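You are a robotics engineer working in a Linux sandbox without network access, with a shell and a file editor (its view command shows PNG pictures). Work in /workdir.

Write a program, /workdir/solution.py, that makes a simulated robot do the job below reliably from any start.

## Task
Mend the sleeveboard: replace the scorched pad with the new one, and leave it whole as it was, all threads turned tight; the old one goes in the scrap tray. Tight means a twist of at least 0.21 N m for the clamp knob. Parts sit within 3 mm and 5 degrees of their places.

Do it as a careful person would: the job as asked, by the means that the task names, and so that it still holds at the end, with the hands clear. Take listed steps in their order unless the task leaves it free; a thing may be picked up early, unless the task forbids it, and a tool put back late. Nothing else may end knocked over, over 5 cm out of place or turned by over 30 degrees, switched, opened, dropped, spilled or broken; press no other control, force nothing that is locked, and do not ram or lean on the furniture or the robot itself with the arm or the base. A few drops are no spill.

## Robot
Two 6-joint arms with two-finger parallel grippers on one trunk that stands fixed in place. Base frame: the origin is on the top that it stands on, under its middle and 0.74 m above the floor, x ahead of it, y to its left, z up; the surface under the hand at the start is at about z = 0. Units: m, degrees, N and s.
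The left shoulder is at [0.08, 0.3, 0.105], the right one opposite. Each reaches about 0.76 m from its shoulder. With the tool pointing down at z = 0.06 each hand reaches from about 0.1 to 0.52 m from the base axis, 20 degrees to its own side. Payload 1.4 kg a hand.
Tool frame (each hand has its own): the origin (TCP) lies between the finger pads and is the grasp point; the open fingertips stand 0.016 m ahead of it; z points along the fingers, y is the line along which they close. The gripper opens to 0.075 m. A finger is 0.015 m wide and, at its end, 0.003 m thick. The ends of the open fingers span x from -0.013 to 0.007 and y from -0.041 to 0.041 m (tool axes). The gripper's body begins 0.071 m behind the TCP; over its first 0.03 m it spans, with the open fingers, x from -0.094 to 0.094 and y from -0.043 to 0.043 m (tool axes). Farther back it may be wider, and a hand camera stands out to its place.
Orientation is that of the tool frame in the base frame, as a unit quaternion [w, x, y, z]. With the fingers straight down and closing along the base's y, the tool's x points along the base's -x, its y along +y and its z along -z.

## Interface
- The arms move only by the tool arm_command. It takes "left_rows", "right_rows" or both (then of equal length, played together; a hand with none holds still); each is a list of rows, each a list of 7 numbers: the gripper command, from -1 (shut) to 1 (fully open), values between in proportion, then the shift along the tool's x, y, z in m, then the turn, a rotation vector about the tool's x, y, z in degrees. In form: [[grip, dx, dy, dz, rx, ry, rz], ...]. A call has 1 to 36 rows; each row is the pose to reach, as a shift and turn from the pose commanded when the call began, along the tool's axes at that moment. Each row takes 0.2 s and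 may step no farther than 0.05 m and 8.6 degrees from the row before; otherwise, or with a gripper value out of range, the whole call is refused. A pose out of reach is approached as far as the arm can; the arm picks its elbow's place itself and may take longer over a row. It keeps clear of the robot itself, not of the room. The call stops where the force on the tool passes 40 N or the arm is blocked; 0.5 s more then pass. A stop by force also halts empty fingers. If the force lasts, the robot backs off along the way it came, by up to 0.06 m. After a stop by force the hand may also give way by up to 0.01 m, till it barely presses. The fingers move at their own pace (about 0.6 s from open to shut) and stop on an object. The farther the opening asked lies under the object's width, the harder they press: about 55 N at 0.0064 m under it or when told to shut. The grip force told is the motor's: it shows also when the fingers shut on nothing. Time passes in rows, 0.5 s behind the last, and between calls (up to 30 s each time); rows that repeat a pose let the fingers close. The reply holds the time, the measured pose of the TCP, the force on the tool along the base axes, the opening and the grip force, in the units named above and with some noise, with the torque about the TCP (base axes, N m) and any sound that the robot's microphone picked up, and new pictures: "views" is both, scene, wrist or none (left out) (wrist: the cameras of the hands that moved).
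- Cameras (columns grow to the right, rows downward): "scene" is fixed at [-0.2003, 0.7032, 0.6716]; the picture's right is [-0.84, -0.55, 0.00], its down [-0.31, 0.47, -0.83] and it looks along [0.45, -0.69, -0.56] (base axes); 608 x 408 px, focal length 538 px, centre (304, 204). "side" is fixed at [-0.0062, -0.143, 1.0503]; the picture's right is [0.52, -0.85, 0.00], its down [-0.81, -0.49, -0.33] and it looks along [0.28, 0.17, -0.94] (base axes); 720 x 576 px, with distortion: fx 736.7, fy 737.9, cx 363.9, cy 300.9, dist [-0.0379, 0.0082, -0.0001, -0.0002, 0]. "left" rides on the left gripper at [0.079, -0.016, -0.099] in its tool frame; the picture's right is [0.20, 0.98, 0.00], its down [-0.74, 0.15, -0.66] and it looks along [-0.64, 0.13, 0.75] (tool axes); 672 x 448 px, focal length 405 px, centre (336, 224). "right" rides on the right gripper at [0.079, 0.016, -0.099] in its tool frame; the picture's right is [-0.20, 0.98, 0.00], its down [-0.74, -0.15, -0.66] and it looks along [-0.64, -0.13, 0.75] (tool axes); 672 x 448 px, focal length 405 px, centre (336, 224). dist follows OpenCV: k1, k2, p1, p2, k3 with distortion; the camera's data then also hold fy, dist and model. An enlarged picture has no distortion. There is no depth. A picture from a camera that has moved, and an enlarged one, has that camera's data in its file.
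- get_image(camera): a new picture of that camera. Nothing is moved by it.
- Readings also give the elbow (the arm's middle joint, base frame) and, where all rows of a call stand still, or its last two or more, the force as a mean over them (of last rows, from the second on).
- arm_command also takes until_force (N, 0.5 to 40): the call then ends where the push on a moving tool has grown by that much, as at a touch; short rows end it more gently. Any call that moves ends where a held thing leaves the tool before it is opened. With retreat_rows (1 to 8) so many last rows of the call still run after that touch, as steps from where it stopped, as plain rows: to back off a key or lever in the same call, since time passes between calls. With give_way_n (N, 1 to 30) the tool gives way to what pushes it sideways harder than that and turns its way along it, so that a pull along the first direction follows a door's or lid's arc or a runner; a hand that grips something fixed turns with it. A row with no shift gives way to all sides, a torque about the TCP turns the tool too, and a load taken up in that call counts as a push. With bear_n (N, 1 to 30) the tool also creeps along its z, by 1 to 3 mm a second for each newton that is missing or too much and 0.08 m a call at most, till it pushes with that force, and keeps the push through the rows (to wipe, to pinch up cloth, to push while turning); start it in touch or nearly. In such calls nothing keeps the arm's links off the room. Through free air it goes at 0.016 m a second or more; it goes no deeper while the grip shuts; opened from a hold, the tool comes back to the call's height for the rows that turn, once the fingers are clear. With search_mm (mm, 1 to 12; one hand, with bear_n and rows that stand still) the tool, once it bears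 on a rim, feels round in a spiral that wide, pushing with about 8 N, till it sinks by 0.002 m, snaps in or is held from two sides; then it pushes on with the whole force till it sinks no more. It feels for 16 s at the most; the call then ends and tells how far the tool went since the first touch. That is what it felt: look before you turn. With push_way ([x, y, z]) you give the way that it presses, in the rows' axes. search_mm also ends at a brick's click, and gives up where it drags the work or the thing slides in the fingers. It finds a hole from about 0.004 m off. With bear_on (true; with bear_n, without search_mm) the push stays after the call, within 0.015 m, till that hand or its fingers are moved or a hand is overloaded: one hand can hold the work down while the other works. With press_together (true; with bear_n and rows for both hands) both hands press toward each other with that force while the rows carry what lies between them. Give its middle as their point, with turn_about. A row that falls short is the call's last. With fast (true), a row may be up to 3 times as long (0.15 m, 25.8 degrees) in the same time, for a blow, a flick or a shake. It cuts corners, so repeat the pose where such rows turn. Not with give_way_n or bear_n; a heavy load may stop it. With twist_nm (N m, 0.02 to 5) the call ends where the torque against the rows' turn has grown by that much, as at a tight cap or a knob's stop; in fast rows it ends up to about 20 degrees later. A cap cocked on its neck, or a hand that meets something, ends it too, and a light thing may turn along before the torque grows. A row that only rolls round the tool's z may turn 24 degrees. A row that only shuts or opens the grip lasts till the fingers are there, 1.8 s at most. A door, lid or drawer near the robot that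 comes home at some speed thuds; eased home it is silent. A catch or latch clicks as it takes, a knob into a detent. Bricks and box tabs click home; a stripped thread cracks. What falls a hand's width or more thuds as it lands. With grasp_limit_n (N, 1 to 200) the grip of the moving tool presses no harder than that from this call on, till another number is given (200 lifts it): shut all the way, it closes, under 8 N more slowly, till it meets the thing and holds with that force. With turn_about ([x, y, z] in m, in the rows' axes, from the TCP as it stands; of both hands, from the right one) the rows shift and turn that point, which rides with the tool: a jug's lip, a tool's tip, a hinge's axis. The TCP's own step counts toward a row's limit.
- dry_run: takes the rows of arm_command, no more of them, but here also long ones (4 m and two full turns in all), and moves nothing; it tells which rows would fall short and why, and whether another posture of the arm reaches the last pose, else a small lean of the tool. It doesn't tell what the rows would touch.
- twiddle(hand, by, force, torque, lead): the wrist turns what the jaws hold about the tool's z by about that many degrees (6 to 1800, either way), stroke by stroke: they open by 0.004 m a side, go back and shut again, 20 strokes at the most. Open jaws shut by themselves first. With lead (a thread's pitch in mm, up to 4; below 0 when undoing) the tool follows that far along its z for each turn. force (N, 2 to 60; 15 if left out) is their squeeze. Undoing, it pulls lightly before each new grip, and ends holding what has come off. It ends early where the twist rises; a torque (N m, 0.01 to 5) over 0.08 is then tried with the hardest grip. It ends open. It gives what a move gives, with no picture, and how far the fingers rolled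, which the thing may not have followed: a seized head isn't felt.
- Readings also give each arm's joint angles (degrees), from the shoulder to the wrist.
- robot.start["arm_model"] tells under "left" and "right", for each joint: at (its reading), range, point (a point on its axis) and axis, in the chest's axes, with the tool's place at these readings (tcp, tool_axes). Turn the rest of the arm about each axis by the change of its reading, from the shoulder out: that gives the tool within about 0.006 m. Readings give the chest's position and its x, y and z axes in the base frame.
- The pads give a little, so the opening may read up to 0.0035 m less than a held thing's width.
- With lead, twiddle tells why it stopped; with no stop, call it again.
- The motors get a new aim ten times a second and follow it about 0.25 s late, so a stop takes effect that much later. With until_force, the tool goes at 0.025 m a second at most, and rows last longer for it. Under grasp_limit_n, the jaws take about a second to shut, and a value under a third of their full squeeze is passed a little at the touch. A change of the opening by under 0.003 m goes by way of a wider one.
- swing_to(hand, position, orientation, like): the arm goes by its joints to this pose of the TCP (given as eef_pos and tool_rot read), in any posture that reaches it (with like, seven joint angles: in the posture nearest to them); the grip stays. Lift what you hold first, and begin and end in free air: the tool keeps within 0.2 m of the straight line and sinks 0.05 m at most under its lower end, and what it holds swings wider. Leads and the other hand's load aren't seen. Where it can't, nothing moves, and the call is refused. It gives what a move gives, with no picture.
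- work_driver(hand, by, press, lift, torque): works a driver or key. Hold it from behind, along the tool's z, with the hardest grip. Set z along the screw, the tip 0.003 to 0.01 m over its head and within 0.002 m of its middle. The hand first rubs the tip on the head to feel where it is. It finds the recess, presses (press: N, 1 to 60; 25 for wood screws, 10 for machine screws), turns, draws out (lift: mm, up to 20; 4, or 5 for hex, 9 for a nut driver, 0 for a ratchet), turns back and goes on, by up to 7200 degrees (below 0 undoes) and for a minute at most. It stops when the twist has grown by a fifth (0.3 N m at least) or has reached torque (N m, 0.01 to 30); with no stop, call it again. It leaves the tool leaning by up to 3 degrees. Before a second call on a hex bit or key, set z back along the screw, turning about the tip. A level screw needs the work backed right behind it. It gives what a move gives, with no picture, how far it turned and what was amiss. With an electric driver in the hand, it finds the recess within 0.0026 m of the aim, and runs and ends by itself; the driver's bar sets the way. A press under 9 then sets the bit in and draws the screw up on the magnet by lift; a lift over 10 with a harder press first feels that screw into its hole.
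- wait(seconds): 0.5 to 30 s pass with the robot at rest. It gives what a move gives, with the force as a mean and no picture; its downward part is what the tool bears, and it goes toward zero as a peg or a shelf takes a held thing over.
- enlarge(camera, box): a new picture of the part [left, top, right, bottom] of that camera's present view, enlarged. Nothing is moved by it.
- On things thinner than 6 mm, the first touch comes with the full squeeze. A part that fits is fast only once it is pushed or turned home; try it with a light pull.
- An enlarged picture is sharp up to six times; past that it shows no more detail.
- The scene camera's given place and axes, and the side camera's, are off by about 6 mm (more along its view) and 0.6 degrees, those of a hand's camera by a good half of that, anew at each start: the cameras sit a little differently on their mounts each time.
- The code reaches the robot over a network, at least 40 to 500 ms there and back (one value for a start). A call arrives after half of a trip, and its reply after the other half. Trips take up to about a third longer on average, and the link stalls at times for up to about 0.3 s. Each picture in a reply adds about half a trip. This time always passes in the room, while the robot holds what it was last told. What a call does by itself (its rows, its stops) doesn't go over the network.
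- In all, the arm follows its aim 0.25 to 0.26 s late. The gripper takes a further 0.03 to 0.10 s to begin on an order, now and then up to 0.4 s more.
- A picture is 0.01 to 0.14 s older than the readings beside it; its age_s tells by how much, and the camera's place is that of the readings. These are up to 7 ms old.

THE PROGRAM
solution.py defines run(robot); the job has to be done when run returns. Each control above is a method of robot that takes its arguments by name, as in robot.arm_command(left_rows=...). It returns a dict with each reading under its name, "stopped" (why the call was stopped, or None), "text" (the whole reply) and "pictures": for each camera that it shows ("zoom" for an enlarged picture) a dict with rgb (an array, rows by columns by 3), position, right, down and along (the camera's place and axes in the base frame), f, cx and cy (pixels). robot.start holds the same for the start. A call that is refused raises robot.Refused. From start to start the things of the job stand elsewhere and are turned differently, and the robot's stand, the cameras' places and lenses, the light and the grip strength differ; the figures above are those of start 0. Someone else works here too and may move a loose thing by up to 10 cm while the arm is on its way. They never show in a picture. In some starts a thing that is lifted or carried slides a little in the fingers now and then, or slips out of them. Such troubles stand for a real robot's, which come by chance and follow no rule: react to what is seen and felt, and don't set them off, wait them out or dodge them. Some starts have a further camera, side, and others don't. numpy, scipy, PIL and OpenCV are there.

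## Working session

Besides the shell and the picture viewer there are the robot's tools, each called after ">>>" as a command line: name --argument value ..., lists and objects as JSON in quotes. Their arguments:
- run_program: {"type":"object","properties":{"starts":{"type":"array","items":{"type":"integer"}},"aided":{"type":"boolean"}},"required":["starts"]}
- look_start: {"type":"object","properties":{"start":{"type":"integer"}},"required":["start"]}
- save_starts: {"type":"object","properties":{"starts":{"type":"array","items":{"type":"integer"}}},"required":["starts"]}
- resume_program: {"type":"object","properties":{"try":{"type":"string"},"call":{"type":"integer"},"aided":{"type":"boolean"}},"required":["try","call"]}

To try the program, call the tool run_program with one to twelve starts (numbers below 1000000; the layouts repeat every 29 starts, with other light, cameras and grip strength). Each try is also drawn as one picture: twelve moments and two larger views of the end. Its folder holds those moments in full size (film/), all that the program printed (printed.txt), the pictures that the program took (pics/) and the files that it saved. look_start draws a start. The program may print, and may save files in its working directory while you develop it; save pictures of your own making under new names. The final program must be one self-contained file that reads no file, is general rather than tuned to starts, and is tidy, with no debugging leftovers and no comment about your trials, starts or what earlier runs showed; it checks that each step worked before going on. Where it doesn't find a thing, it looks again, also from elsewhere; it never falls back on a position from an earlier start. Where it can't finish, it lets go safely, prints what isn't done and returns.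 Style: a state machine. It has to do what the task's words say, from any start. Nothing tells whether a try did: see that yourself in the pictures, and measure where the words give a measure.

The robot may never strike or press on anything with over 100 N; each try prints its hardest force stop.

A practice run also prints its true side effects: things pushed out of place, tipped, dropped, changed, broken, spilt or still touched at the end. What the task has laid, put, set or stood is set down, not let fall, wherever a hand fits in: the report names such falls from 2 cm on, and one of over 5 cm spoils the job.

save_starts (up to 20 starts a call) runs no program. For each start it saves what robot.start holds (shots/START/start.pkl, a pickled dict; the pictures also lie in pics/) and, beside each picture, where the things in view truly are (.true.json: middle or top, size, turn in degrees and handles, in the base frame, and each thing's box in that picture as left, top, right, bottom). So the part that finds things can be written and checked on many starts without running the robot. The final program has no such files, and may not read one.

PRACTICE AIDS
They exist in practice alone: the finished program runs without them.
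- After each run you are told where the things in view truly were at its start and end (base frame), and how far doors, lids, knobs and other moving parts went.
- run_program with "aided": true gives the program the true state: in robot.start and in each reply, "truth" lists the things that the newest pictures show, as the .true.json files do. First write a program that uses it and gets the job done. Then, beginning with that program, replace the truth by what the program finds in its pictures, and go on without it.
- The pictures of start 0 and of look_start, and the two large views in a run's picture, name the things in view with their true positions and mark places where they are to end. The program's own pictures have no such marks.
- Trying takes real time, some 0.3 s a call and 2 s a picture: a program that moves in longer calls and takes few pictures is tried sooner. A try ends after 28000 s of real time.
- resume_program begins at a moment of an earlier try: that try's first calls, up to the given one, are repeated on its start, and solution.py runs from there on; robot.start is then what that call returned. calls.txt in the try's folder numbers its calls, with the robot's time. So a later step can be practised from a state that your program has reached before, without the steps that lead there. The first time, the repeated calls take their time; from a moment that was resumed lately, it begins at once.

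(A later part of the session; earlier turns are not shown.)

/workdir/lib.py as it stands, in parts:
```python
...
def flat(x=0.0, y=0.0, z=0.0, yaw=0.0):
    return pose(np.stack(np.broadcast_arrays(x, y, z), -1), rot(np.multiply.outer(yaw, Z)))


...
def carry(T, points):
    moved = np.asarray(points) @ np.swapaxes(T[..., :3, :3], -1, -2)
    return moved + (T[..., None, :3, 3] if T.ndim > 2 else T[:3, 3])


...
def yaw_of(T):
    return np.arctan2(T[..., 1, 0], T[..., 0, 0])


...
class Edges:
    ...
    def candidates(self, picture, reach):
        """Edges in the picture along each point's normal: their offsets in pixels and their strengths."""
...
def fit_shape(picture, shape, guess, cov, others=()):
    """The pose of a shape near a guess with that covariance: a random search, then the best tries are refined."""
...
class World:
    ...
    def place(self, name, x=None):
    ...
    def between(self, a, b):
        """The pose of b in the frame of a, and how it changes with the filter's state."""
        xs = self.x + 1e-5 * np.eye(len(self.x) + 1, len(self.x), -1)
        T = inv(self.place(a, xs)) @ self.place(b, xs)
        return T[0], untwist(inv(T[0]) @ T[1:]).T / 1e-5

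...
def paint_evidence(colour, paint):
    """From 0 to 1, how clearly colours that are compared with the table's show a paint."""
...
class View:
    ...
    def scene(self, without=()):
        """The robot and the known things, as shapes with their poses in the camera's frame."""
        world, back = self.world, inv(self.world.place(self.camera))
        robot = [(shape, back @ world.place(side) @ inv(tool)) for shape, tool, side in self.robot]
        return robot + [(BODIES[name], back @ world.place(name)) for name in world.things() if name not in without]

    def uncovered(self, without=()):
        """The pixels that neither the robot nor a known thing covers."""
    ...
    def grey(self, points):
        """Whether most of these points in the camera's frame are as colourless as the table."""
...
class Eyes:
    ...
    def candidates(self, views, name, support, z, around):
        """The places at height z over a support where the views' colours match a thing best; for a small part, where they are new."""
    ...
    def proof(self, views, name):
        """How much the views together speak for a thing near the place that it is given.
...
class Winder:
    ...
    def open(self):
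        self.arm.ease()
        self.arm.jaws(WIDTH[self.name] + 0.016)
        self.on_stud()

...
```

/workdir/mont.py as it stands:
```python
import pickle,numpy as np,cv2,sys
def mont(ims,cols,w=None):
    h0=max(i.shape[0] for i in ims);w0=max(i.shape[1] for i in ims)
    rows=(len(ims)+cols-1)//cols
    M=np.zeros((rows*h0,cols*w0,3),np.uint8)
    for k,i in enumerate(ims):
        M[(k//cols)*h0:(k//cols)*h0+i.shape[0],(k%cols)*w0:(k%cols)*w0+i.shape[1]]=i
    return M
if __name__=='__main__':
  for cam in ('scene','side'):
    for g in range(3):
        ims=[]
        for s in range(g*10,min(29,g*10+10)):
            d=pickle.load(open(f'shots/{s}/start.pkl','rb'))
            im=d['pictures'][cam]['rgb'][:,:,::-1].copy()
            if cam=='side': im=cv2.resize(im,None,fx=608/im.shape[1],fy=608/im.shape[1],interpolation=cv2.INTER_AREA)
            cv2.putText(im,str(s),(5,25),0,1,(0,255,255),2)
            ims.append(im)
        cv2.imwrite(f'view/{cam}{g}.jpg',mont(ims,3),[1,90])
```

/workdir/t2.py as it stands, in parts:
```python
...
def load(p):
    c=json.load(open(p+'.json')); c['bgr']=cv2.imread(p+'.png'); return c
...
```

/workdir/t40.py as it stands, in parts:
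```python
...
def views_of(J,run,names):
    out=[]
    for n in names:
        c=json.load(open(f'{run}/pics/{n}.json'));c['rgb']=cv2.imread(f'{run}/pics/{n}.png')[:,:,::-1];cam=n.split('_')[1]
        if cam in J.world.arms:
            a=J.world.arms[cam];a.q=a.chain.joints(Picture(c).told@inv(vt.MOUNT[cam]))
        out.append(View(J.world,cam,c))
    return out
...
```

```bash
cd /workdir; cat ov.py t38.py t40.py pv.py; ls runs/030_start315/dbg | tail -30; ls runs/030_start315/pics | sed -n 1,400p | awk 'NR>150' | head -60; sed -n 318,352p runs/030_start315/calls.txt | cut -c1-120
```

```text
# ov.py RUN STATE PIC : model of a pickled state drawn on a picture
import pickle,cv2,numpy as np,vt,sys
from devtail import *
run,st,p=sys.argv[1:4]
pic=vt.load('runs/%s/pics/%s'%(run,p));side=p.split('_')[1]
im=np.ascontiguousarray(pic.rgb[:,:,::-1].astype(np.uint8))
J,state=pickle.load(open('runs/%s/st/%s.pkl'%(run,st),'rb'));W=J.world
back=inv(W.place(side+' camera'))
for n,c in zip(W.things(),[(0,255,0),(0,255,255),(255,0,255),(0,0,255),(255,255,0),(255,0,0),(255,128,0)]):
    others=[(BODIES[m],back@W.place(m)) for m in W.things() if m!=n]+([(fingers_shape(W.arms[side].opening),inv(W.local(side+' camera')))] if side in W.arms else [])
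    e=Edges(pic,SHAPES[n],back@W.place(n),others)
    for q in e.pixels: cv2.circle(im,tuple(int(v*16) for v in q),12,c,-1,16,4)
cv2.imwrite('view/a.jpg',cv2.resize(im,None,fx=1.4,fy=1.4),[1,92])
import sys,pickle,glob,os,re
import devtail,lib
from lib import *
np.set_printoptions(precision=2,suppress=True,linewidth=200)
def load(f):
    J,state=pickle.load(open(f,'rb'))
    for a in J.hands.arms:
        if not hasattr(a,'snags'): a.snags=[];a.chain.limits[0,2]+=ELBOW_RESERVE
    E=J.hands.eyes
    if not hasattr(E,'at_first'):
        import json,copy
        J.hands.dropped=set();E.at_first={};d=os.path.dirname(os.path.dirname(f));J0=pickle.load(open(d+'/st/0.pkl','rb'))[0]
        for cam in E.fixed:
            p=d+'/pics/000_'+cam;c=json.load(open(p+'.json'));c['rgb']=cv2.imread(p+'.png')[:,:,::-1];v=View(J0.world,cam,c);E.at_first[v.camera]=v.colour*v.uncovered()[...,None]
    return J,state
if __name__=='__main__':
  for d in sys.argv[1:]:
    for c in re.findall(r'\[(\d+) \d+s\] STATE fit_part \[.new pad',open(d+'/printed.txt').read())[:1]:
        J,state=load(f'{d}/st/{c}.pkl');W,P=J.world,J.plan;name='new pad'
        if any(a.held for a in J.hands.arms): continue
        goal=P.onto(name,(W.place('frame')@SEATS[name])[None]);grasps,against=grasps_of(name)
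        print(d,c,'take',[ (P.handling(a,name,W.place(name)[None],grasps)+against).min().round(1) for a in J.hands.arms],end=' ')
        try:
            a,G,sp=P.transfer(name,goal);print('elbow %.0f'%(a.joints(W.place(name)@G)[2]/DEG))
        except Trouble as e: print(e)
# chroma of the plate's top against the table, from overview/wrist pictures taken while it lay on the table
import glob,re,json,os
from t38 import *
import vt
def views_of(J,run,names):
    out=[]
    for n in names:
        c=json.load(open(f'{run}/pics/{n}.json'));c['rgb']=cv2.imread(f'{run}/pics/{n}.png')[:,:,::-1];cam=n.split('_')[1]
        if cam in J.world.arms:
            a=J.world.arms[cam];a.q=a.chain.joints(Picture(c).told@inv(vt.MOUNT[cam]))
        out.append(View(J.world,cam,c))
    return out
if __name__=='__main__':
  for run in sorted(glob.glob('runs/026_*'))+sorted(glob.glob('runs/022_*')):
    txt=open(run+'/printed.txt').read();c=re.findall(r'\[(\d+) \d+s\] STATE scrap_part',txt)
    if not c: continue
    J,_=load(f'{run}/st/{c[0]}.pkl');W=J.world;o=[]
    pics=sorted((os.path.basename(p)[:-4] for p in glob.glob(run+'/pics/*.png')),key=lambda n:int(n.split('_')[0]))
    for n in [n for n in pics if int(c[0])*1.0<int(n.split('_')[0])<int(c[0])*1.1+130]:
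        v,=views_of(J,run,[n]);pts=carry(inv(W.place(v.camera))@W.place('plate'),[(x,y,.012) for x in(-.045,-.015,0,.015,.045) for y in(-.014,0,.014)])
        px=v.picture.pixels(pts);ok=v.picture.shows(px)&(pts[:,2]>.03)&(sample(v.uncovered(['plate']),px[None])[0]>.9)
        col=v.colour
        if ok.sum()>8 and col is not None: o.append('%s %s'%(n.split('_')[1][:2],np.median(sample(col,px[None])[0][ok],0)))
    print(run[5:],*o[:5])
import sys,glob,cv2,os
from mont import mont
# usage: pv.py rundir first last [cols] [scale] [filter]
run=sorted(glob.glob('runs/*'+sys.argv[1]+'*'))[-1]; a,b=int(sys.argv[2]),int(sys.argv[3]); cols=int(sys.argv[4]) if len(sys.argv)>4 else 2
sc=float(sys.argv[5]) if len(sys.argv)>5 else 1; fl=sys.argv[6] if len(sys.argv)>6 else ''
ims=[]
for f in sorted(glob.glob(run+'/pics/*.png')):
    n=os.path.basename(f)
    if a<=int(n.split('_')[0])<=b and fl in n and int(n.split('_')[0])>0:
        im=cv2.imread(f); im=cv2.resize(im,None,fx=sc*672/im.shape[1],fy=sc*672/im.shape[1],interpolation=cv2.INTER_AREA); cv2.putText(im,n[:-4],(4,16),0,.5,(0,255,255),1); ims.append(im)
print(run,len(ims)); cv2.imwrite('view/a.jpg',mont(ims,cols),[1,92])
0696_right_plate.jpg
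0699_right_plate.jpg
0704_side_plate.jpg
0727_side_plate.jpg
0733_scene_plate.jpg
0736_right_plate.jpg
0794_right_plate.jpg
0804_right_plate.jpg
0804_scene_plate.jpg
0804_side_plate.jpg
0812_right_plate.jpg
0831_side_plate.jpg
0842_scene_plate.jpg
0867_right_plate.jpg
0895_side_plate.jpg
0901_right_plate.jpg
0901_scene_plate.jpg
0904_right_plate.jpg
0962_right_plate.jpg
0985_right_plate.jpg
1012_right_plate.jpg
1012_side_plate.jpg
1015_right_plate.jpg
1020_side_plate.jpg
1025_right_plate.jpg
1028_right_plate.jpg
1043_right_plate.jpg
1049_side_plate.jpg
1058_right_plate.jpg
map_end.png
1074_side.json
1074_side.png
1076_left.json
1076_left.png
1080_right.json
1080_right.png
1081_scene.json
1081_scene.png
1082_side.json
1082_side.png
1085_right.json
1085_right.png
1088_scene.json
1088_scene.png
1089_side.json
1089_side.png
1091_left.json
1091_left.png
1095_right.json
1095_right.png
1096_scene.json
1096_scene.png
1097_side.json
1097_side.png
1100_right.json
1100_right.png
1102_scene.json
1102_scene.png
1103_side.json
1103_side.png
1105_right.json
1105_right.png
1107_scene.json
1107_scene.png
1108_side.json
1108_side.png
1110_right.json
1110_right.png
1113_right.json
1113_right.png
1114_scene.json
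1114_scene.png
1115_side.json
1115_side.png
1118_scene.json
1118_scene.png
1119_side.json
1119_side.png
111_right.json
111_right.png
1121_left.json
1121_left.png
1123_scene.json
1123_scene.png
1124_side.json
1124_side.png
1126_left.json
1126_left.png
1128_scene.json
1128_scene.png
318 764.8 s arm_command
319 764.9 s get_image
320 765.1 s get_image
321 775.7 s arm_command
322 776.8 s wait
323 776.9 s get_image
324 777.2 s get_image
325 777.4 s get_image
326 788.4 s arm_command
327 788.5 s get_image
328 788.7 s get_image
329 789.9 s wait
330 790.1 s get_image
331 805.0 s arm_command
332 806.1 s wait
333 806.2 s get_image
334 806.5 s get_image
335 806.7 s get_image
336 818.4 s arm_command
337 818.5 s get_image
338 818.7 s get_image
339 820.0 s wait
340 820.1 s get_image
341 835.9 s arm_command
342 837.1 s wait
343 837.2 s get_image
344 837.4 s get_image
345 837.6 s get_image
346 848.3 s arm_command
347 849.5 s wait
348 849.6 s get_image
349 856.1 s arm_command
350 856.2 s get_image
351 856.5 s get_image
352 857.7 s wait
```

```bash
cd /workdir; cat src/20_vision.py; sed -n 90,209p src/10_geom.py
```

```text
# ---------------------------------------------------------------- fitting shapes to pictures

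SCATTER = np.array([0.3, 0.07, 0.08])


def paint_contrasts():
    """For each pair of paints, the colour weights that give 1 across an edge between them; 0 if they look alike."""
    colours = np.array(list(PAINTS.values()))
    weights = np.zeros((len(colours), len(colours), 3))
    for i, inner in enumerate(colours):
        for j, outer in enumerate(colours):
            shiny = "metal" in (PAINT_NAMES[i], PAINT_NAMES[j])
            step = (outer - inner) / SCATTER * (0.6 if shiny else 1, 1, 1)
            if np.linalg.norm(step) > 1.95:
                weights[i, j] = step / SCATTER / (step @ ((outer - inner) / SCATTER))
    return weights


CONTRAST = paint_contrasts()
ANY_CONTRAST = np.array([2.5, 3.0, 3.0])


class Picture:
    """A camera picture without distortion, with the camera's pose as the robot tells it."""

    def __init__(self, data):
        rgb = np.ascontiguousarray(data["rgb"])
        self.f, self.centre = float(data["f"]), np.array([data["cx"], data["cy"]]) - 0.5
        if data.get("dist") is not None:
            lens = lambda fy: np.array([[self.f, 0, self.centre[0]], [0, fy, self.centre[1]], [0, 0, 1]])
            rgb = cv2.undistort(rgb, lens(data.get("fy", self.f)), np.asarray(data["dist"], float), None, lens(self.f))
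        axes = Rotation.from_matrix(np.array([data[k] for k in ("right", "down", "along")]).T).as_matrix()
        self.told = pose(data["position"], axes)
        self.rgb = rgb.astype(np.float32)
        self.size = np.array(rgb.shape[1::-1])
        logs = np.log(self.rgb + 0.1 * np.percentile(self.rgb, 75) + 2)
        self.colour = np.dstack([logs.mean(2), logs[..., 0] - logs[..., 1], logs[..., 2] - logs[..., 1]]).astype(np.float32)

    def pixels(self, points):
        return points[..., :2] / np.maximum(points[..., 2:], 1e-3) * self.f + self.centre

    def rays(self, pixels):
        return np.concatenate([(pixels - self.centre) / self.f, np.ones_like(pixels[..., :1])], -1)

    def shows(self, pixels, margin=3):
        return np.all((pixels > margin) & (pixels < self.size - 1 - margin), axis=-1)

    def slopes(self, blur):
        """The colour's steps along the columns and the rows, after blurring."""
        soft = cv2.GaussianBlur(self.colour, (0, 0), blur)
        return [cv2.Sobel(soft, -1, dx, 1 - dx, scale=blur * 2.5 / 8) for dx in (1, 0)]


def sample(image, pixels):
    pixels = pixels.astype(np.float32)
    return cv2.remap(image, pixels[..., 0], pixels[..., 1], cv2.INTER_LINEAR, borderMode=cv2.BORDER_REPLICATE)


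def cast(rays, scene):
    """What each ray from the camera meets first: depth, thing, solid and paint. The scene lists (shape, pose)."""
    depth = np.full(len(rays), np.inf)
    hit = np.tile([-1, -1, 0], (len(rays), 1))
    for thing, (shape, T) in enumerate(scene):
        eye, way = inv(T)[:3, 3], rays @ T[:3, :3]
        for solid, planes in enumerate(shape.planes):
            rate = way @ planes[:, :3].T
            t = -(planes[:, :3] @ eye + planes[:, 3]) / np.where(np.abs(rate) < 1e-12, 1e-12, rate)
            enter, leave = np.where(rate < 0, t, 0).max(1), np.where(rate >= 0, t, np.inf).min(1)
            first = (enter < leave) & (enter < depth) & (enter > 0)
            depth[first], hit[first] = enter[first], (thing, solid, shape.paints[solid])
    return depth, hit[:, 0], hit[:, 1], hit[:, 2]


class Edges:
    """The edge points of a shape that a picture should show, and how they move with a twist of the shape."""

    def __init__(self, picture, shape, T, others, margin=4.0):
        rows = shape.edges
        points, along = carry(T, rows[:, :3]), rows[:, 3:6] @ T[:3, :3].T
        pixels = picture.pixels(points)
        keep = picture.shows(pixels) & (points[:, 2] > 0.03)
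        rows, points, along, pixels = rows[keep], points[keep], along[keep], pixels[keep]
        across = unit(np.cross(points, along))
        normal = unit(across[:, :2])
        n, own, kind = len(rows), rows[:, 6].astype(int), rows[:, 7]
        probes = pixels + np.array([-1.5, 1.5, -margin, margin])[:, None, None] * normal
        depth, thing, solid, paint = (a.reshape(4, n) for a in cast(picture.rays(probes.reshape(-1, 2)), [(shape, T), *others]))
        mine = (thing == 0) & (solid == own)
        inner = np.array(shape.paints)[own]
        outer = np.where(mine[0], paint[1], paint[0])
        hidden = ((depth < points[:, 2] - 0.004 - 2 * margin * points[:, 2] / picture.f) & ~mine).any(0)
        outline = (mine[0] != mine[1]) & (outer != inner) | (mine[0] != mine[1]) & (inner == PAINT_NAMES.index("metal"))
        within = mine[0] & mine[1] & (kind != OUTLINE) & (points @ T[:3, 2] < 0)
        keep = ~hidden & (outline & (kind != MARK) | within)
        normal = normal * np.where(mine[0], 1, -1)[:, None]
        upright = np.abs(across @ T[:3, 2])
        bevel = rows[:, 8] * (upright + np.sqrt(np.maximum(0, 1 - upright ** 2)) - 1) * picture.f / points[:, 2]
        weights = np.where(outline[:, None], CONTRAST[inner, outer], 0)
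        self.pixels, self.normal = (pixels - bevel[:, None] * normal)[keep], normal[keep]
        self.weights, self.rows, points = weights[keep], rows[keep], points[keep]
        self.signed = self.weights.any(1)
        self.n = len(points)
        lens = np.zeros((self.n, 2, 3))
        lens[:, 0, 0] = lens[:, 1, 1] = 1
        lens[:, :, 2] = -points[:, :2] / points[:, 2:]
        shift = lens @ T[:3, :3] * (picture.f / points[:, 2])[:, None, None]
        self.flow = np.concatenate([shift, np.cross(self.rows[:, None, :3], shift)], 2)
        self.rate = np.einsum("ni,nij->nj", self.normal, self.flow)

    def response(self, steps):
        """How much the colour steps (point, try, colour) look like the expected edges; about 1 for a full one."""
        return np.where(self.signed[:, None], np.maximum(0, np.einsum("ntc,nc->nt", steps, self.weights)),
                        np.linalg.norm(steps * ANY_CONTRAST, axis=2))

    def rate_twists(self, slopes, twists):
        pixels = self.pixels[:, None] + np.swapaxes(self.flow @ twists.T, 1, 2)
        steps = sum(sample(slopes[k], pixels) * self.normal[:, None, None, k] for k in (0, 1))
        return saturate(self.response(steps), 0.4).mean(0)

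    def candidates(self, picture, reach):
        """Edges in the picture along each point's normal: their offsets in pixels and their strengths."""
        offsets = np.arange(-reach - 3, reach + 3.1, 0.5)
        side = self.normal[:, ::-1] * (1, -1)
        lines = self.pixels[:, None] + offsets[:, None] * self.normal[:, None]
        kernel = np.arange(-7, 8) * np.exp(-0.5 * (np.arange(-7, 8) / 2.0) ** 2)
        kernel = (kernel / kernel[8:].sum()).astype(np.float32)[None]

        def steps(image):
            profile = sum(sample(image, lines + k * side[:, None]) for k in (-1.2, 0, 1.2)) / 3
            return cv2.filter2D(profile, -1, kernel, borderType=cv2.BORDER_REPLICATE)

        response = self.response(steps(picture.colour))
        mid = response[:, 1:-1]
        peak = (mid > response[:, :-2]) & (mid >= response[:, 2:]) & (np.abs(offsets[1:-1]) <= reach)
        best = np.argsort(-(mid * peak), axis=1)[:, :4]
        strength = np.take_along_axis(mid * peak, best, 1)
        plain = np.linalg.norm(steps(picture.rgb), axis=2)
        window = np.clip(best[..., None] + 1 + np.arange(-3, 4), 0, len(offsets) - 1)
        mass = np.take_along_axis(plain[:, None], window, 2) ** 4 + 1e-9
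        where = (offsets[window] * mass).sum(2) / mass.sum(2)
        return where, saturate(strength, 0.25) * (0.3 + 0.7 * strength / (strength[:, :1] + 1e-9))


def saturate(response, half):
    return response ** 2 / (response ** 2 + half ** 2)


class Fit:
    """A pose in the camera's frame, the information that the picture gave on it, and the share of n edges found.

    The strain is the squared distance from the guess, in standard deviations.
    """

    def __init__(self, T, information=None, pull=None, share=0.0, n=0, strain=0.0):
        self.T, self.information, self.pull, self.share, self.n, self.strain = T, information, pull, share, n, strain


def refine(picture, shape, T, guess, cov, others, schedule):
    """Draws the shape to the nearest edges, more narrowly from round to round."""
    prior = np.linalg.inv(cov)
    for widths in schedule:
        edges = Edges(picture, shape, T, others)
        if edges.n < 12:
            return Fit(T)
        where, strength = edges.candidates(picture, 2.5 * widths[0] + 1)
        trust = min(1.0, 60 / edges.n)
        away, step = untwist(inv(guess) @ T), np.zeros(6)
        for width in np.repeat(widths, 3):
            miss = where - (edges.rate @ step)[:, None]
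            like = strength * np.exp(-0.5 * (miss / width) ** 2)
            weight = like / (like.sum(1, keepdims=True) + 0.15)
            scale = trust / max(0.6, 0.6 * width) ** 2
            information = scale * (edges.rate.T * weight.sum(1)) @ edges.rate
            pull = scale * edges.rate.T @ (weight * where).sum(1)
            step = np.linalg.solve(information + prior, pull - prior @ away)
        T = T @ twist(step)
    miss = where - (edges.rate @ step)[:, None]
    share = np.minimum(1, 1.5 * strength * np.exp(-0.5 * (miss / 1.2) ** 2)).max(1).mean()
    return Fit(T, information, pull - information @ step, share, edges.n, (away + step) @ prior @ (away + step))


def fit_shape(picture, shape, guess, cov, others=()):
    """The pose of a shape near a guess with that covariance: a random search, then the best tries are refined."""
    edges = Edges(picture, shape, guess, others, margin=8.0)
    if edges.n < 12:
        return Fit(guess)
    random = np.random.default_rng(0)
    root = np.linalg.cholesky(cov)
    doubt = np.sqrt(np.mean(np.sum((edges.rate @ root) ** 2, axis=1)))
    starts = [np.zeros(6)]
    if doubt > 1.5:
        tries = random.normal(size=(int(np.clip(30 * doubt ** 2, 300, 3000)), 6)) * 1.3
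        for blur in (np.clip(doubt / 4, 2, 5), 2.5, 1.5):
            score = edges.rate_twists(picture.slopes(blur), tries @ root.T) - 0.002 * (tries ** 2).sum(1)
            best = tries[np.argsort(-score)[:40]]
            nudge = np.linalg.inv(np.eye(6) + (edges.rate @ root).T @ (edges.rate @ root) / edges.n / (0.7 * blur) ** 2)
            tries = np.vstack([best, np.repeat(best, 20, 0) + random.normal(size=(800, 6)) @ np.linalg.cholesky(nudge).T * 0.6])
        starts = []
        for v in best @ root.T:
            if len(starts) < 3 and all(np.sqrt(np.mean((edges.rate @ (v - s)) ** 2)) > 3 for s in starts):
                starts.append(v)
    fits = [refine(picture, shape, guess @ twist(v), guess, cov, others, [(3, 2), (2, 1.3), (1.3, 0.9)]) for v in starts]
    return max(fits, key=lambda fit: fit.share * min(1, fit.n / edges.n) ** 0.5 - 0.003 * fit.strain)
def disc(x, r, n=24):
    return arc(x, 0, r, r, 0, 360, n + 1)[:-1]


def slab(x0, x1, half, r):
    corners = [(x1 - r, half - r), (x0 + r, half - r), (x0 + r, r - half), (x1 - r, r - half)]
    return np.vstack([arc(x, y, r, r, 90 * k, 90 * k + 90, 5) for k, (x, y) in enumerate(corners)])


def tongue(x0, x1, half, nose, r):
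    c, s = arc(0, 0, 1, 1, 0, 180, 33).T
    tip = np.c_[x0 + nose * (1 - np.abs(s) ** 0.812), half * np.sign(c) * np.abs(c) ** 0.894]
    return np.vstack([arc(x1 - r, half - r, r, r, 0, 90, 3), tip, arc(x1 - r, r - half, r, r, 270, 360, 3)])


class Shape:
    """Convex solids, which hide what lies behind them, and points on their edges, which are sought in pictures."""

    def __init__(self):
        self.planes, self.paints, self.corners = [], [], []
        self.edges = np.zeros((0, 9))

    def solid(self, corners, paint):
        self.planes.append(np.unique(ConvexHull(corners).equations.round(7), axis=0))
        self.paints.append(PAINT_NAMES.index(paint))
        self.corners.append(corners)
        return self

    def add(self, other, T):
        points, along, solids = carry(T, other.edges[:, :3]), other.edges[:, 3:6] @ T[:3, :3].T, other.edges[:, 6]
        self.edges = np.vstack([self.edges, np.c_[points, along, solids + len(self.planes), other.edges[:, 7:]]])
        self.planes += [planes @ inv(T) for planes in other.planes]
        self.corners += [carry(T, corners) for corners in other.corners]
        self.paints += other.paints
        return self

    def line(self, points, kind, step, bevel=0.0):
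        """Edge points of the last solid, as rows of place, direction, solid, kind and bevel."""
        points = np.asarray(points, float)
        run = np.r_[0, np.cumsum(np.linalg.norm(np.diff(points, axis=0), axis=1))]
        n = max(1, round(run[-1] / step))
        at = (np.arange(n) + 0.5) * run[-1] / n
        along = lambda s: np.column_stack([np.interp(s, run, points[:, k]) for k in range(3)])
        tags = np.tile([len(self.planes) - 1, kind, bevel], (n, 1))
        self.edges = np.vstack([self.edges, np.c_[along(at), unit(along(at + step / 4) - along(at - step / 4)), tags]])
        return self

    def ring(self, outline, z, kind, step, bevel=0.0):
        return self.line(np.c_[np.vstack([outline, outline[:1]]), np.full(len(outline) + 1, z)], kind, step, bevel)

    def prism(self, outline, z0, z1, paint, step, top=OUTLINE, bevel=0.0, foot=True):
        self.solid(np.vstack([np.c_[outline, np.full(len(outline), z)] for z in (z0, z1)]), paint)
        self.ring(outline, z1, top, step, bevel)
        return self.ring(outline, z0, OUTLINE, step, bevel) if foot else self

    def holes(self, radius, z):
        for x in (-HOLE, HOLE):
            self.ring(disc(x, radius), z, MARK, 0.002)
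        return self


def frame_shape():
    shape = Shape().prism(slab(-0.1601, 0.1601, 0.0451, 0.015), 0, BASE_TOP, "green", 0.006, bevel=0.0048)
    shape.prism(slab(0.0507, 0.1495, 0.0192, 0.003), BASE_TOP, 0.0713, "wood", 0.006)
    shape.prism(tongue(-0.1435, 0.1541, 0.0227, 0.165, 0.004), 0.0713, WOOD_TOP, "wood", 0.004, bevel=0.0012)
    for x in STUDS:
        shape.prism(disc(x, 0.004, 16), WOOD_TOP, 0.1185, "metal", 0.002, foot=False)
        for side in (-0.004, 0.004):
            shape.line([(x, side, 0.110), (x, side, 0.118)], OUTLINE, 0.003)
        shape.prism(disc(x, 0.003, 16), 0.1185, STUD_TOP, "metal", 0.002, top=CREASE, foot=False)
    return shape


def pad_shape(paint):
    """The origin of a pad, as of the plate, lies on its underside, midway between the holes."""
    outline = tongue(-0.25, 0.0552, 0.0281, 0.17, 0.004)
    return Shape().prism(outline, 0, 0.016, paint, 0.004, CREASE, bevel=0.0005).holes(0.0047, 0.016)


def plate_shape():
    return Shape().prism(slab(-0.0519, 0.0519, 0.0219, 0.006), 0, 0.012, "metal", 0.003, CREASE, 0.0004).holes(0.0047, 0.012)


def knob_shape():
    shape = Shape().prism(disc(0, 0.016), 0, 0.0107, "black", 0.002, bevel=0.0012)
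    shape.prism(disc(0, 0.0153), 0.0107, 0.0147, "black", 0.002, foot=False)
    return shape.prism(disc(0, 0.009), 0.0147, 0.0178, "black", 0.002, foot=False)


FINGER = np.array([(5.2, 0, 15.9), (5.2, 2.9, 15.9), (5.7, 7.4, -11.4), (5.6, 21.6, -45), (5.6, 28, -70), (5.6, 0, -70),
                   (-7, 0, 15.5), (-54.9, 2.8, -38), (-75, 4, -70), (-33.7, 0.8, -16), (-55, 28, -70)]) * MM


def fingers_shape(opening):
    """Both fingers and the gripper's body, in the tool frame."""
    shape = Shape()
    for side in (-1, 1):
        v = (FINGER + Y * opening / 2) * (1, side, 1)
        root = v[0] + Z * (v[2, 2] - v[0, 2])
        shape.solid(np.vstack([v[[0, 1, 2, 6, 9]], root]), "black")
        shape.line(v[[0, 1, 2]], OUTLINE, 0.001).line(v[[0, 6, 9]], OUTLINE, 0.001)
        shape.solid(np.vstack([v[[2, 3, 4, 5, 7, 8, 9, 10]], root]), "black")
        shape.line(v[[2, 3]], OUTLINE, 0.002).line(v[[9, 7]], OUTLINE, 0.002)
    return shape.solid(np.array([(x, y, z) for x in (-0.094, 0.02) for y in (-0.05, 0.05) for z in (-0.1, -0.071)]), "black")


def hollow_tray():
    shape = Shape().prism(slab(-0.178, 0.178, 0.052, 0.012), 0, TRAY_FLOOR, "red", 0.1)
    for x0, x1, y0, y1 in ((-0.176, 0.176, 0.05, 0.054), (0.176, 0.18, -0.05, 0.05)):
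        for side in (-1, 1):
            shape.solid(np.array([(side * x, side * y, z) for x in (x0, x1) for y in (y0, y1) for z in (0, 0.0245)]), "red")
    return shape


KNOBS, PADS = ("first knob", "second knob"), ("old pad", "new pad")
SMALL = ("plate", *KNOBS)
SHAPES = {"frame": frame_shape(), "old pad": pad_shape("cream"), "new pad": pad_shape("blue"), "plate": plate_shape(),
          "tray": Shape().prism(slab(-0.18, 0.18, 0.0543, 0.012), 0, 0.0245, "red", 0.006, bevel=0.0035),
          **dict.fromkeys(KNOBS, knob_shape())}
BODIES = {**SHAPES, "tray": hollow_tray()}
```

```bash
cd /workdir; ls runs/030_start315/pics | grep png | sort -n | awk -F_ '$1>=315 && $1<=380' | tr '\n' ' '; python3 pv.py 030_start315 319 352 3 0.8 right
```

```text
316_right.png 323_right.png 336_right.png 341_right.png 354_right.png 361_scene.png 362_side.png 365_right.png 366_scene.png 367_side.png 369_scene.png 370_side.png 372_right.png 375_right.png 376_scene.png 377_side.png 379_scene.png 380_side.png runs/030_start315 3
```

View /workdir/view/a.jpg

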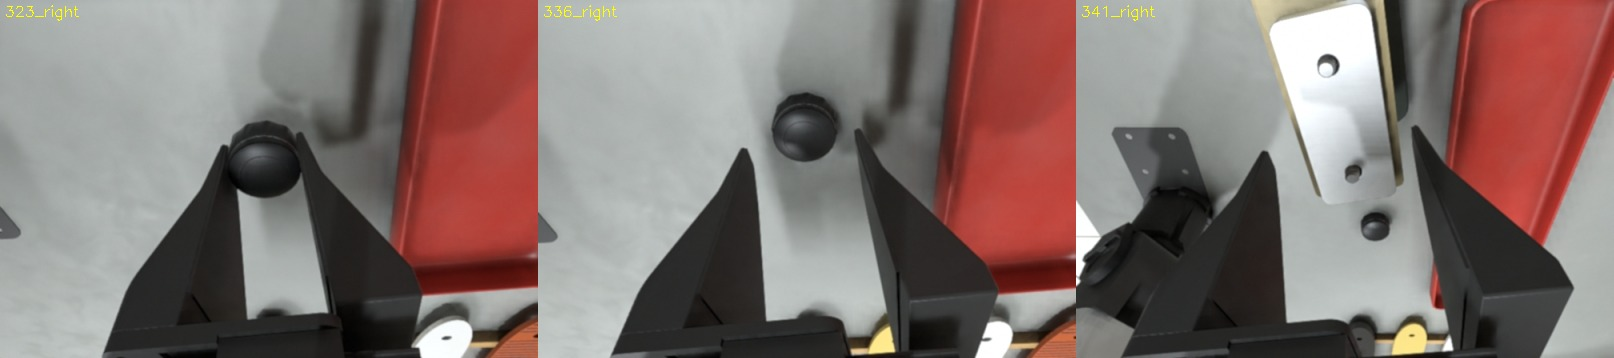

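```bash
cd /workdir; ls runs/030_start315/pics | grep png | sort -n | awk -F_ '$1>=380 && $1<=420' | tr '\n' ' '; python3 pv.py 030_start315 361 392 4 0.7
```

```text
380_side.png 382_right.png 385_right.png 386_scene.png 387_side.png 390_right.png 392_scene.png 393_side.png 395_right.png 398_scene.png 399_side.png 401_left.png 404_scene.png 405_side.png 407_right.png 409_scene.png 410_side.png 412_right.png 414_scene.png 415_side.png 417_right.png 420_scene.png runs/030_start315 19
```

View /workdir/view/a.jpg

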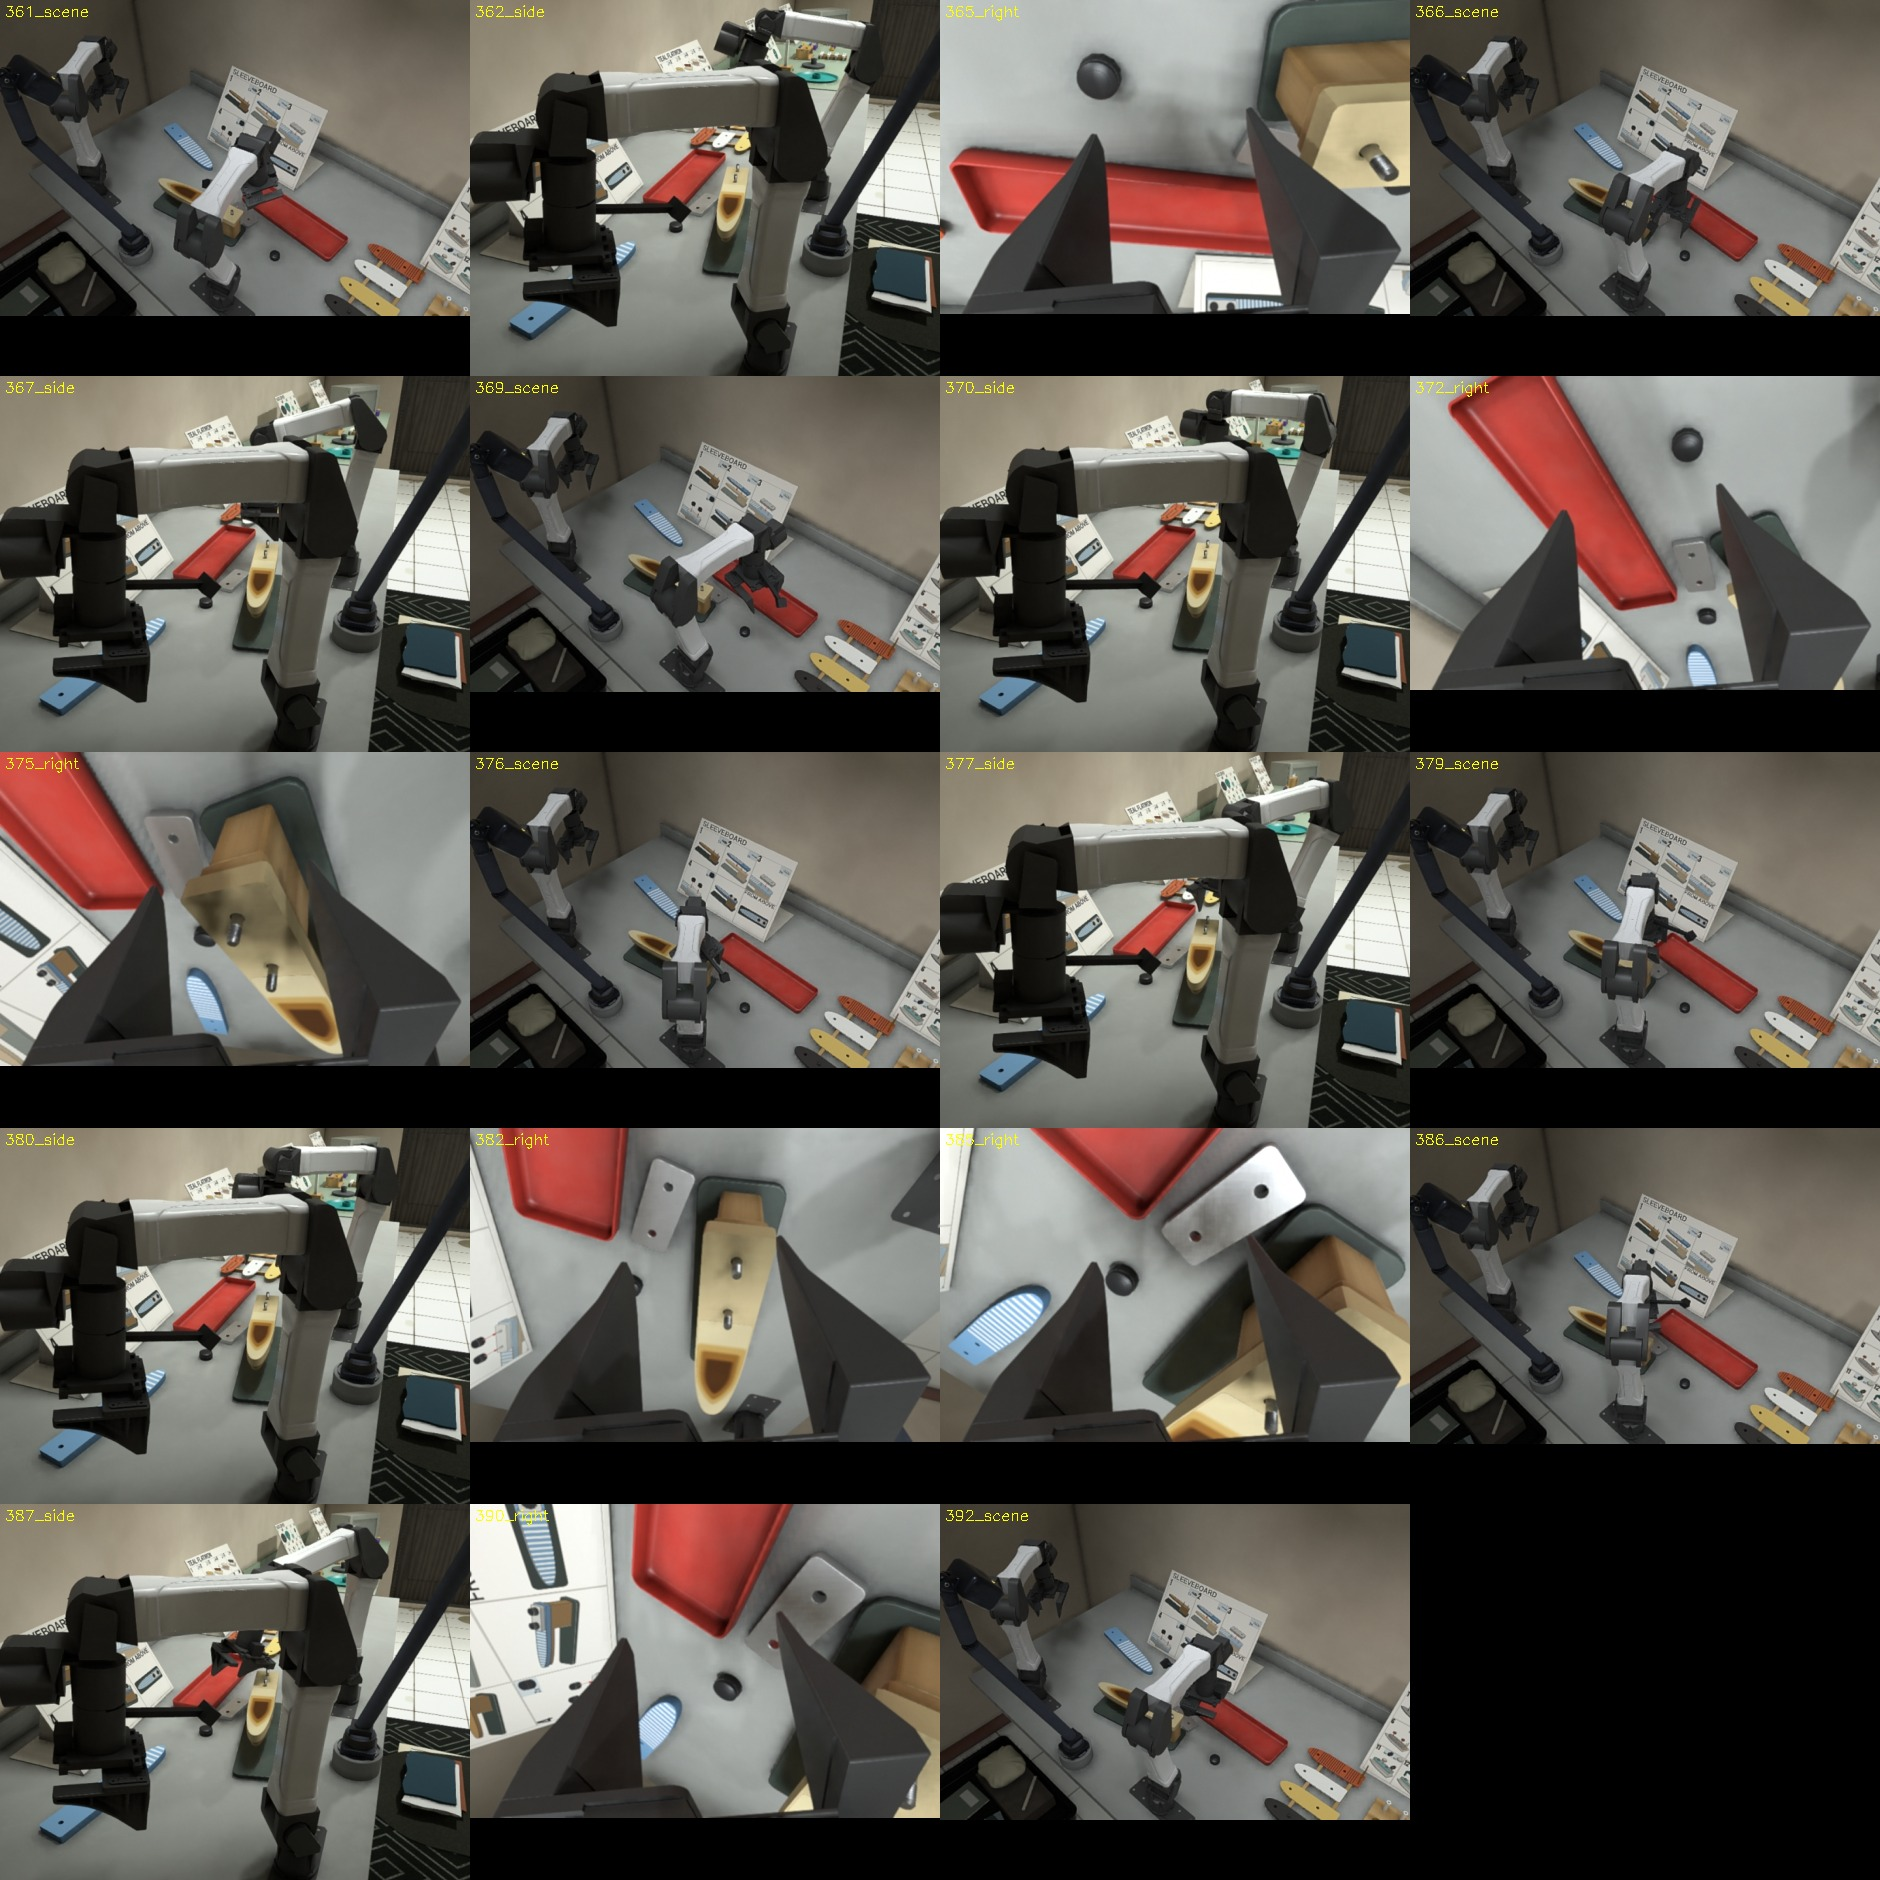

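```bash
cd /workdir; cat > t53.py <<'E'
from t40 import *
run='runs/030_start315'
J,_=load(run+'/st/318.pkl');W=J.world;E=J.hands.eyes
txt=open(run+'/printed.txt').read()
for l in txt.split('\n'):
    if 'tray' in l and 'track' in l: print(l[:150])
print('tray',W.place('tray')[:3,3],yaw_of(W.place('tray'))/DEG,'last plate',W.place('plate')[:3,3])
for n in ['372_right','382_right','385_right','390_right']:
    v=views_of(J,run,[n])
    c=list(E.candidates(v,'plate',None,0.,W.place('plate')[:3,3]))
    print(n,[(T[:2,3].round(3).tolist(),round(yaw_of(T)/DEG)) for T in c])
    last=W.place('plate')
    W.put('plate',None,flat(.318,-.149,0,-100*DEG),ROUGH);print('  proof at truth',E.proof(v,'plate'))
    g,H=W.between(v[0].camera,'plate');f=fit_shape(v[0].picture,SHAPES['plate'],g,H@W.P@H.T+PICTURE_NOISE,v[0].scene(['plate']));print('  fit',f.share,f.n,(W.place(v[0].camera)@f.T)[:3,3],yaw_of(W.place(v[0].camera)@f.T)/DEG,v[0].grey(carry(f.T,PLATE_FACE)))
    W.put('plate',LOST,last,ROUGH)
    ev=paint_evidence(v[0].colour,'metal');un=v[0].uncovered()
    cv2.imwrite('view/ev_%s.png'%n,np.hstack([v[0].picture.rgb[:,:,::-1],np.dstack([ev*255*un,ev*255*un,ev*255])]).astype(np.uint8))
from mont import mont
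cv2.imwrite('view/a.jpg',np.vstack([cv2.imread('view/ev_%s.png'%n) for n in ['372_right','382_right','385_right']]))
E
OMP_NUM_THREADS=1 python3 t53.py
```

```text
[61 165s]   track side tray True 1.00/37~4 1.00/37~3 moved 12.9mm 0.2deg err -5.9 -13.2 -0.6 yaw -0.1 tilt 0.0/0 0.1s
[61 165s]   track scene tray True 0.81/33~2 0.81/33~1 0.81/33~0 moved 12.2mm 0.1deg err -7.1 -4.8 -0.6 yaw -0.3 tilt 0.0/0 0.8s
[66 171s]   track right tray True 0.98/119~9 0.98/118~7 moved 19.8mm 0.6deg err -8.7 -10.7 -0.3 yaw -0.8 tilt 0.0/0 0.3s
[66 171s]   track side tray True 1.00/38~1 1.00/38~0 moved 1.3mm 0.2deg err -9.1 -11.0 -0.4 yaw -0.8 tilt 0.1/0 0.1s
[66 171s]   track scene tray True 0.99/75~1 0.99/75~1 moved 5.7mm 0.2deg err -7.8 -10.2 -0.4 yaw -0.7 tilt 0.1/0 0.1s
[69 176s]   track right tray True 0.96/120~1 0.96/120~1 moved 0.5mm 0.1deg err -7.7 -10.4 -0.3 yaw -0.7 tilt 0.1/0 0.2s
tray [ 0.38 -0.28  0.  ] -85.71110480841013 last plate [ 0.25 -0.21  0.19]
372_right [([0.481, -0.142], 90), ([0.456, -0.147], 90), ([0.481, -0.127], 90), ([0.481, -0.157], 90)]
  proof at truth -0.01869687852663803
  fit 0.33995984732905193 81 [ 0.29 -0.15 -0.  ] -97.46251660767881 True
382_right [([0.451, -0.147], 90), ([0.451, -0.127], 90), ([0.479, -0.147], 90), ([0.479, -0.132], 90)]
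  proof at truth 0.09230971410033906
  fit 0.7117435639195506 140 [ 0.31 -0.15  0.  ] -99.24544745835648 True
385_right [([0.314, -0.149], 80), ([0.359, -0.152], 80), ([0.336, -0.169], 85), ([0.311, -0.169], 80)]
  proof at truth 0.09290126600759331
  fit 0.7001597297865529 143 [ 0.31 -0.15  0.  ] -99.13714723147793 True
390_right [([0.456, -0.144], 90), ([0.456, -0.122], 90), ([0.316, -0.149], 80), ([0.484, -0.127], 85)]
  proof at truth -0.006952690295898392
  fit 0.5108062671260254 138 [ 0.32 -0.15  0.  ] -99.3904428440632 True
```

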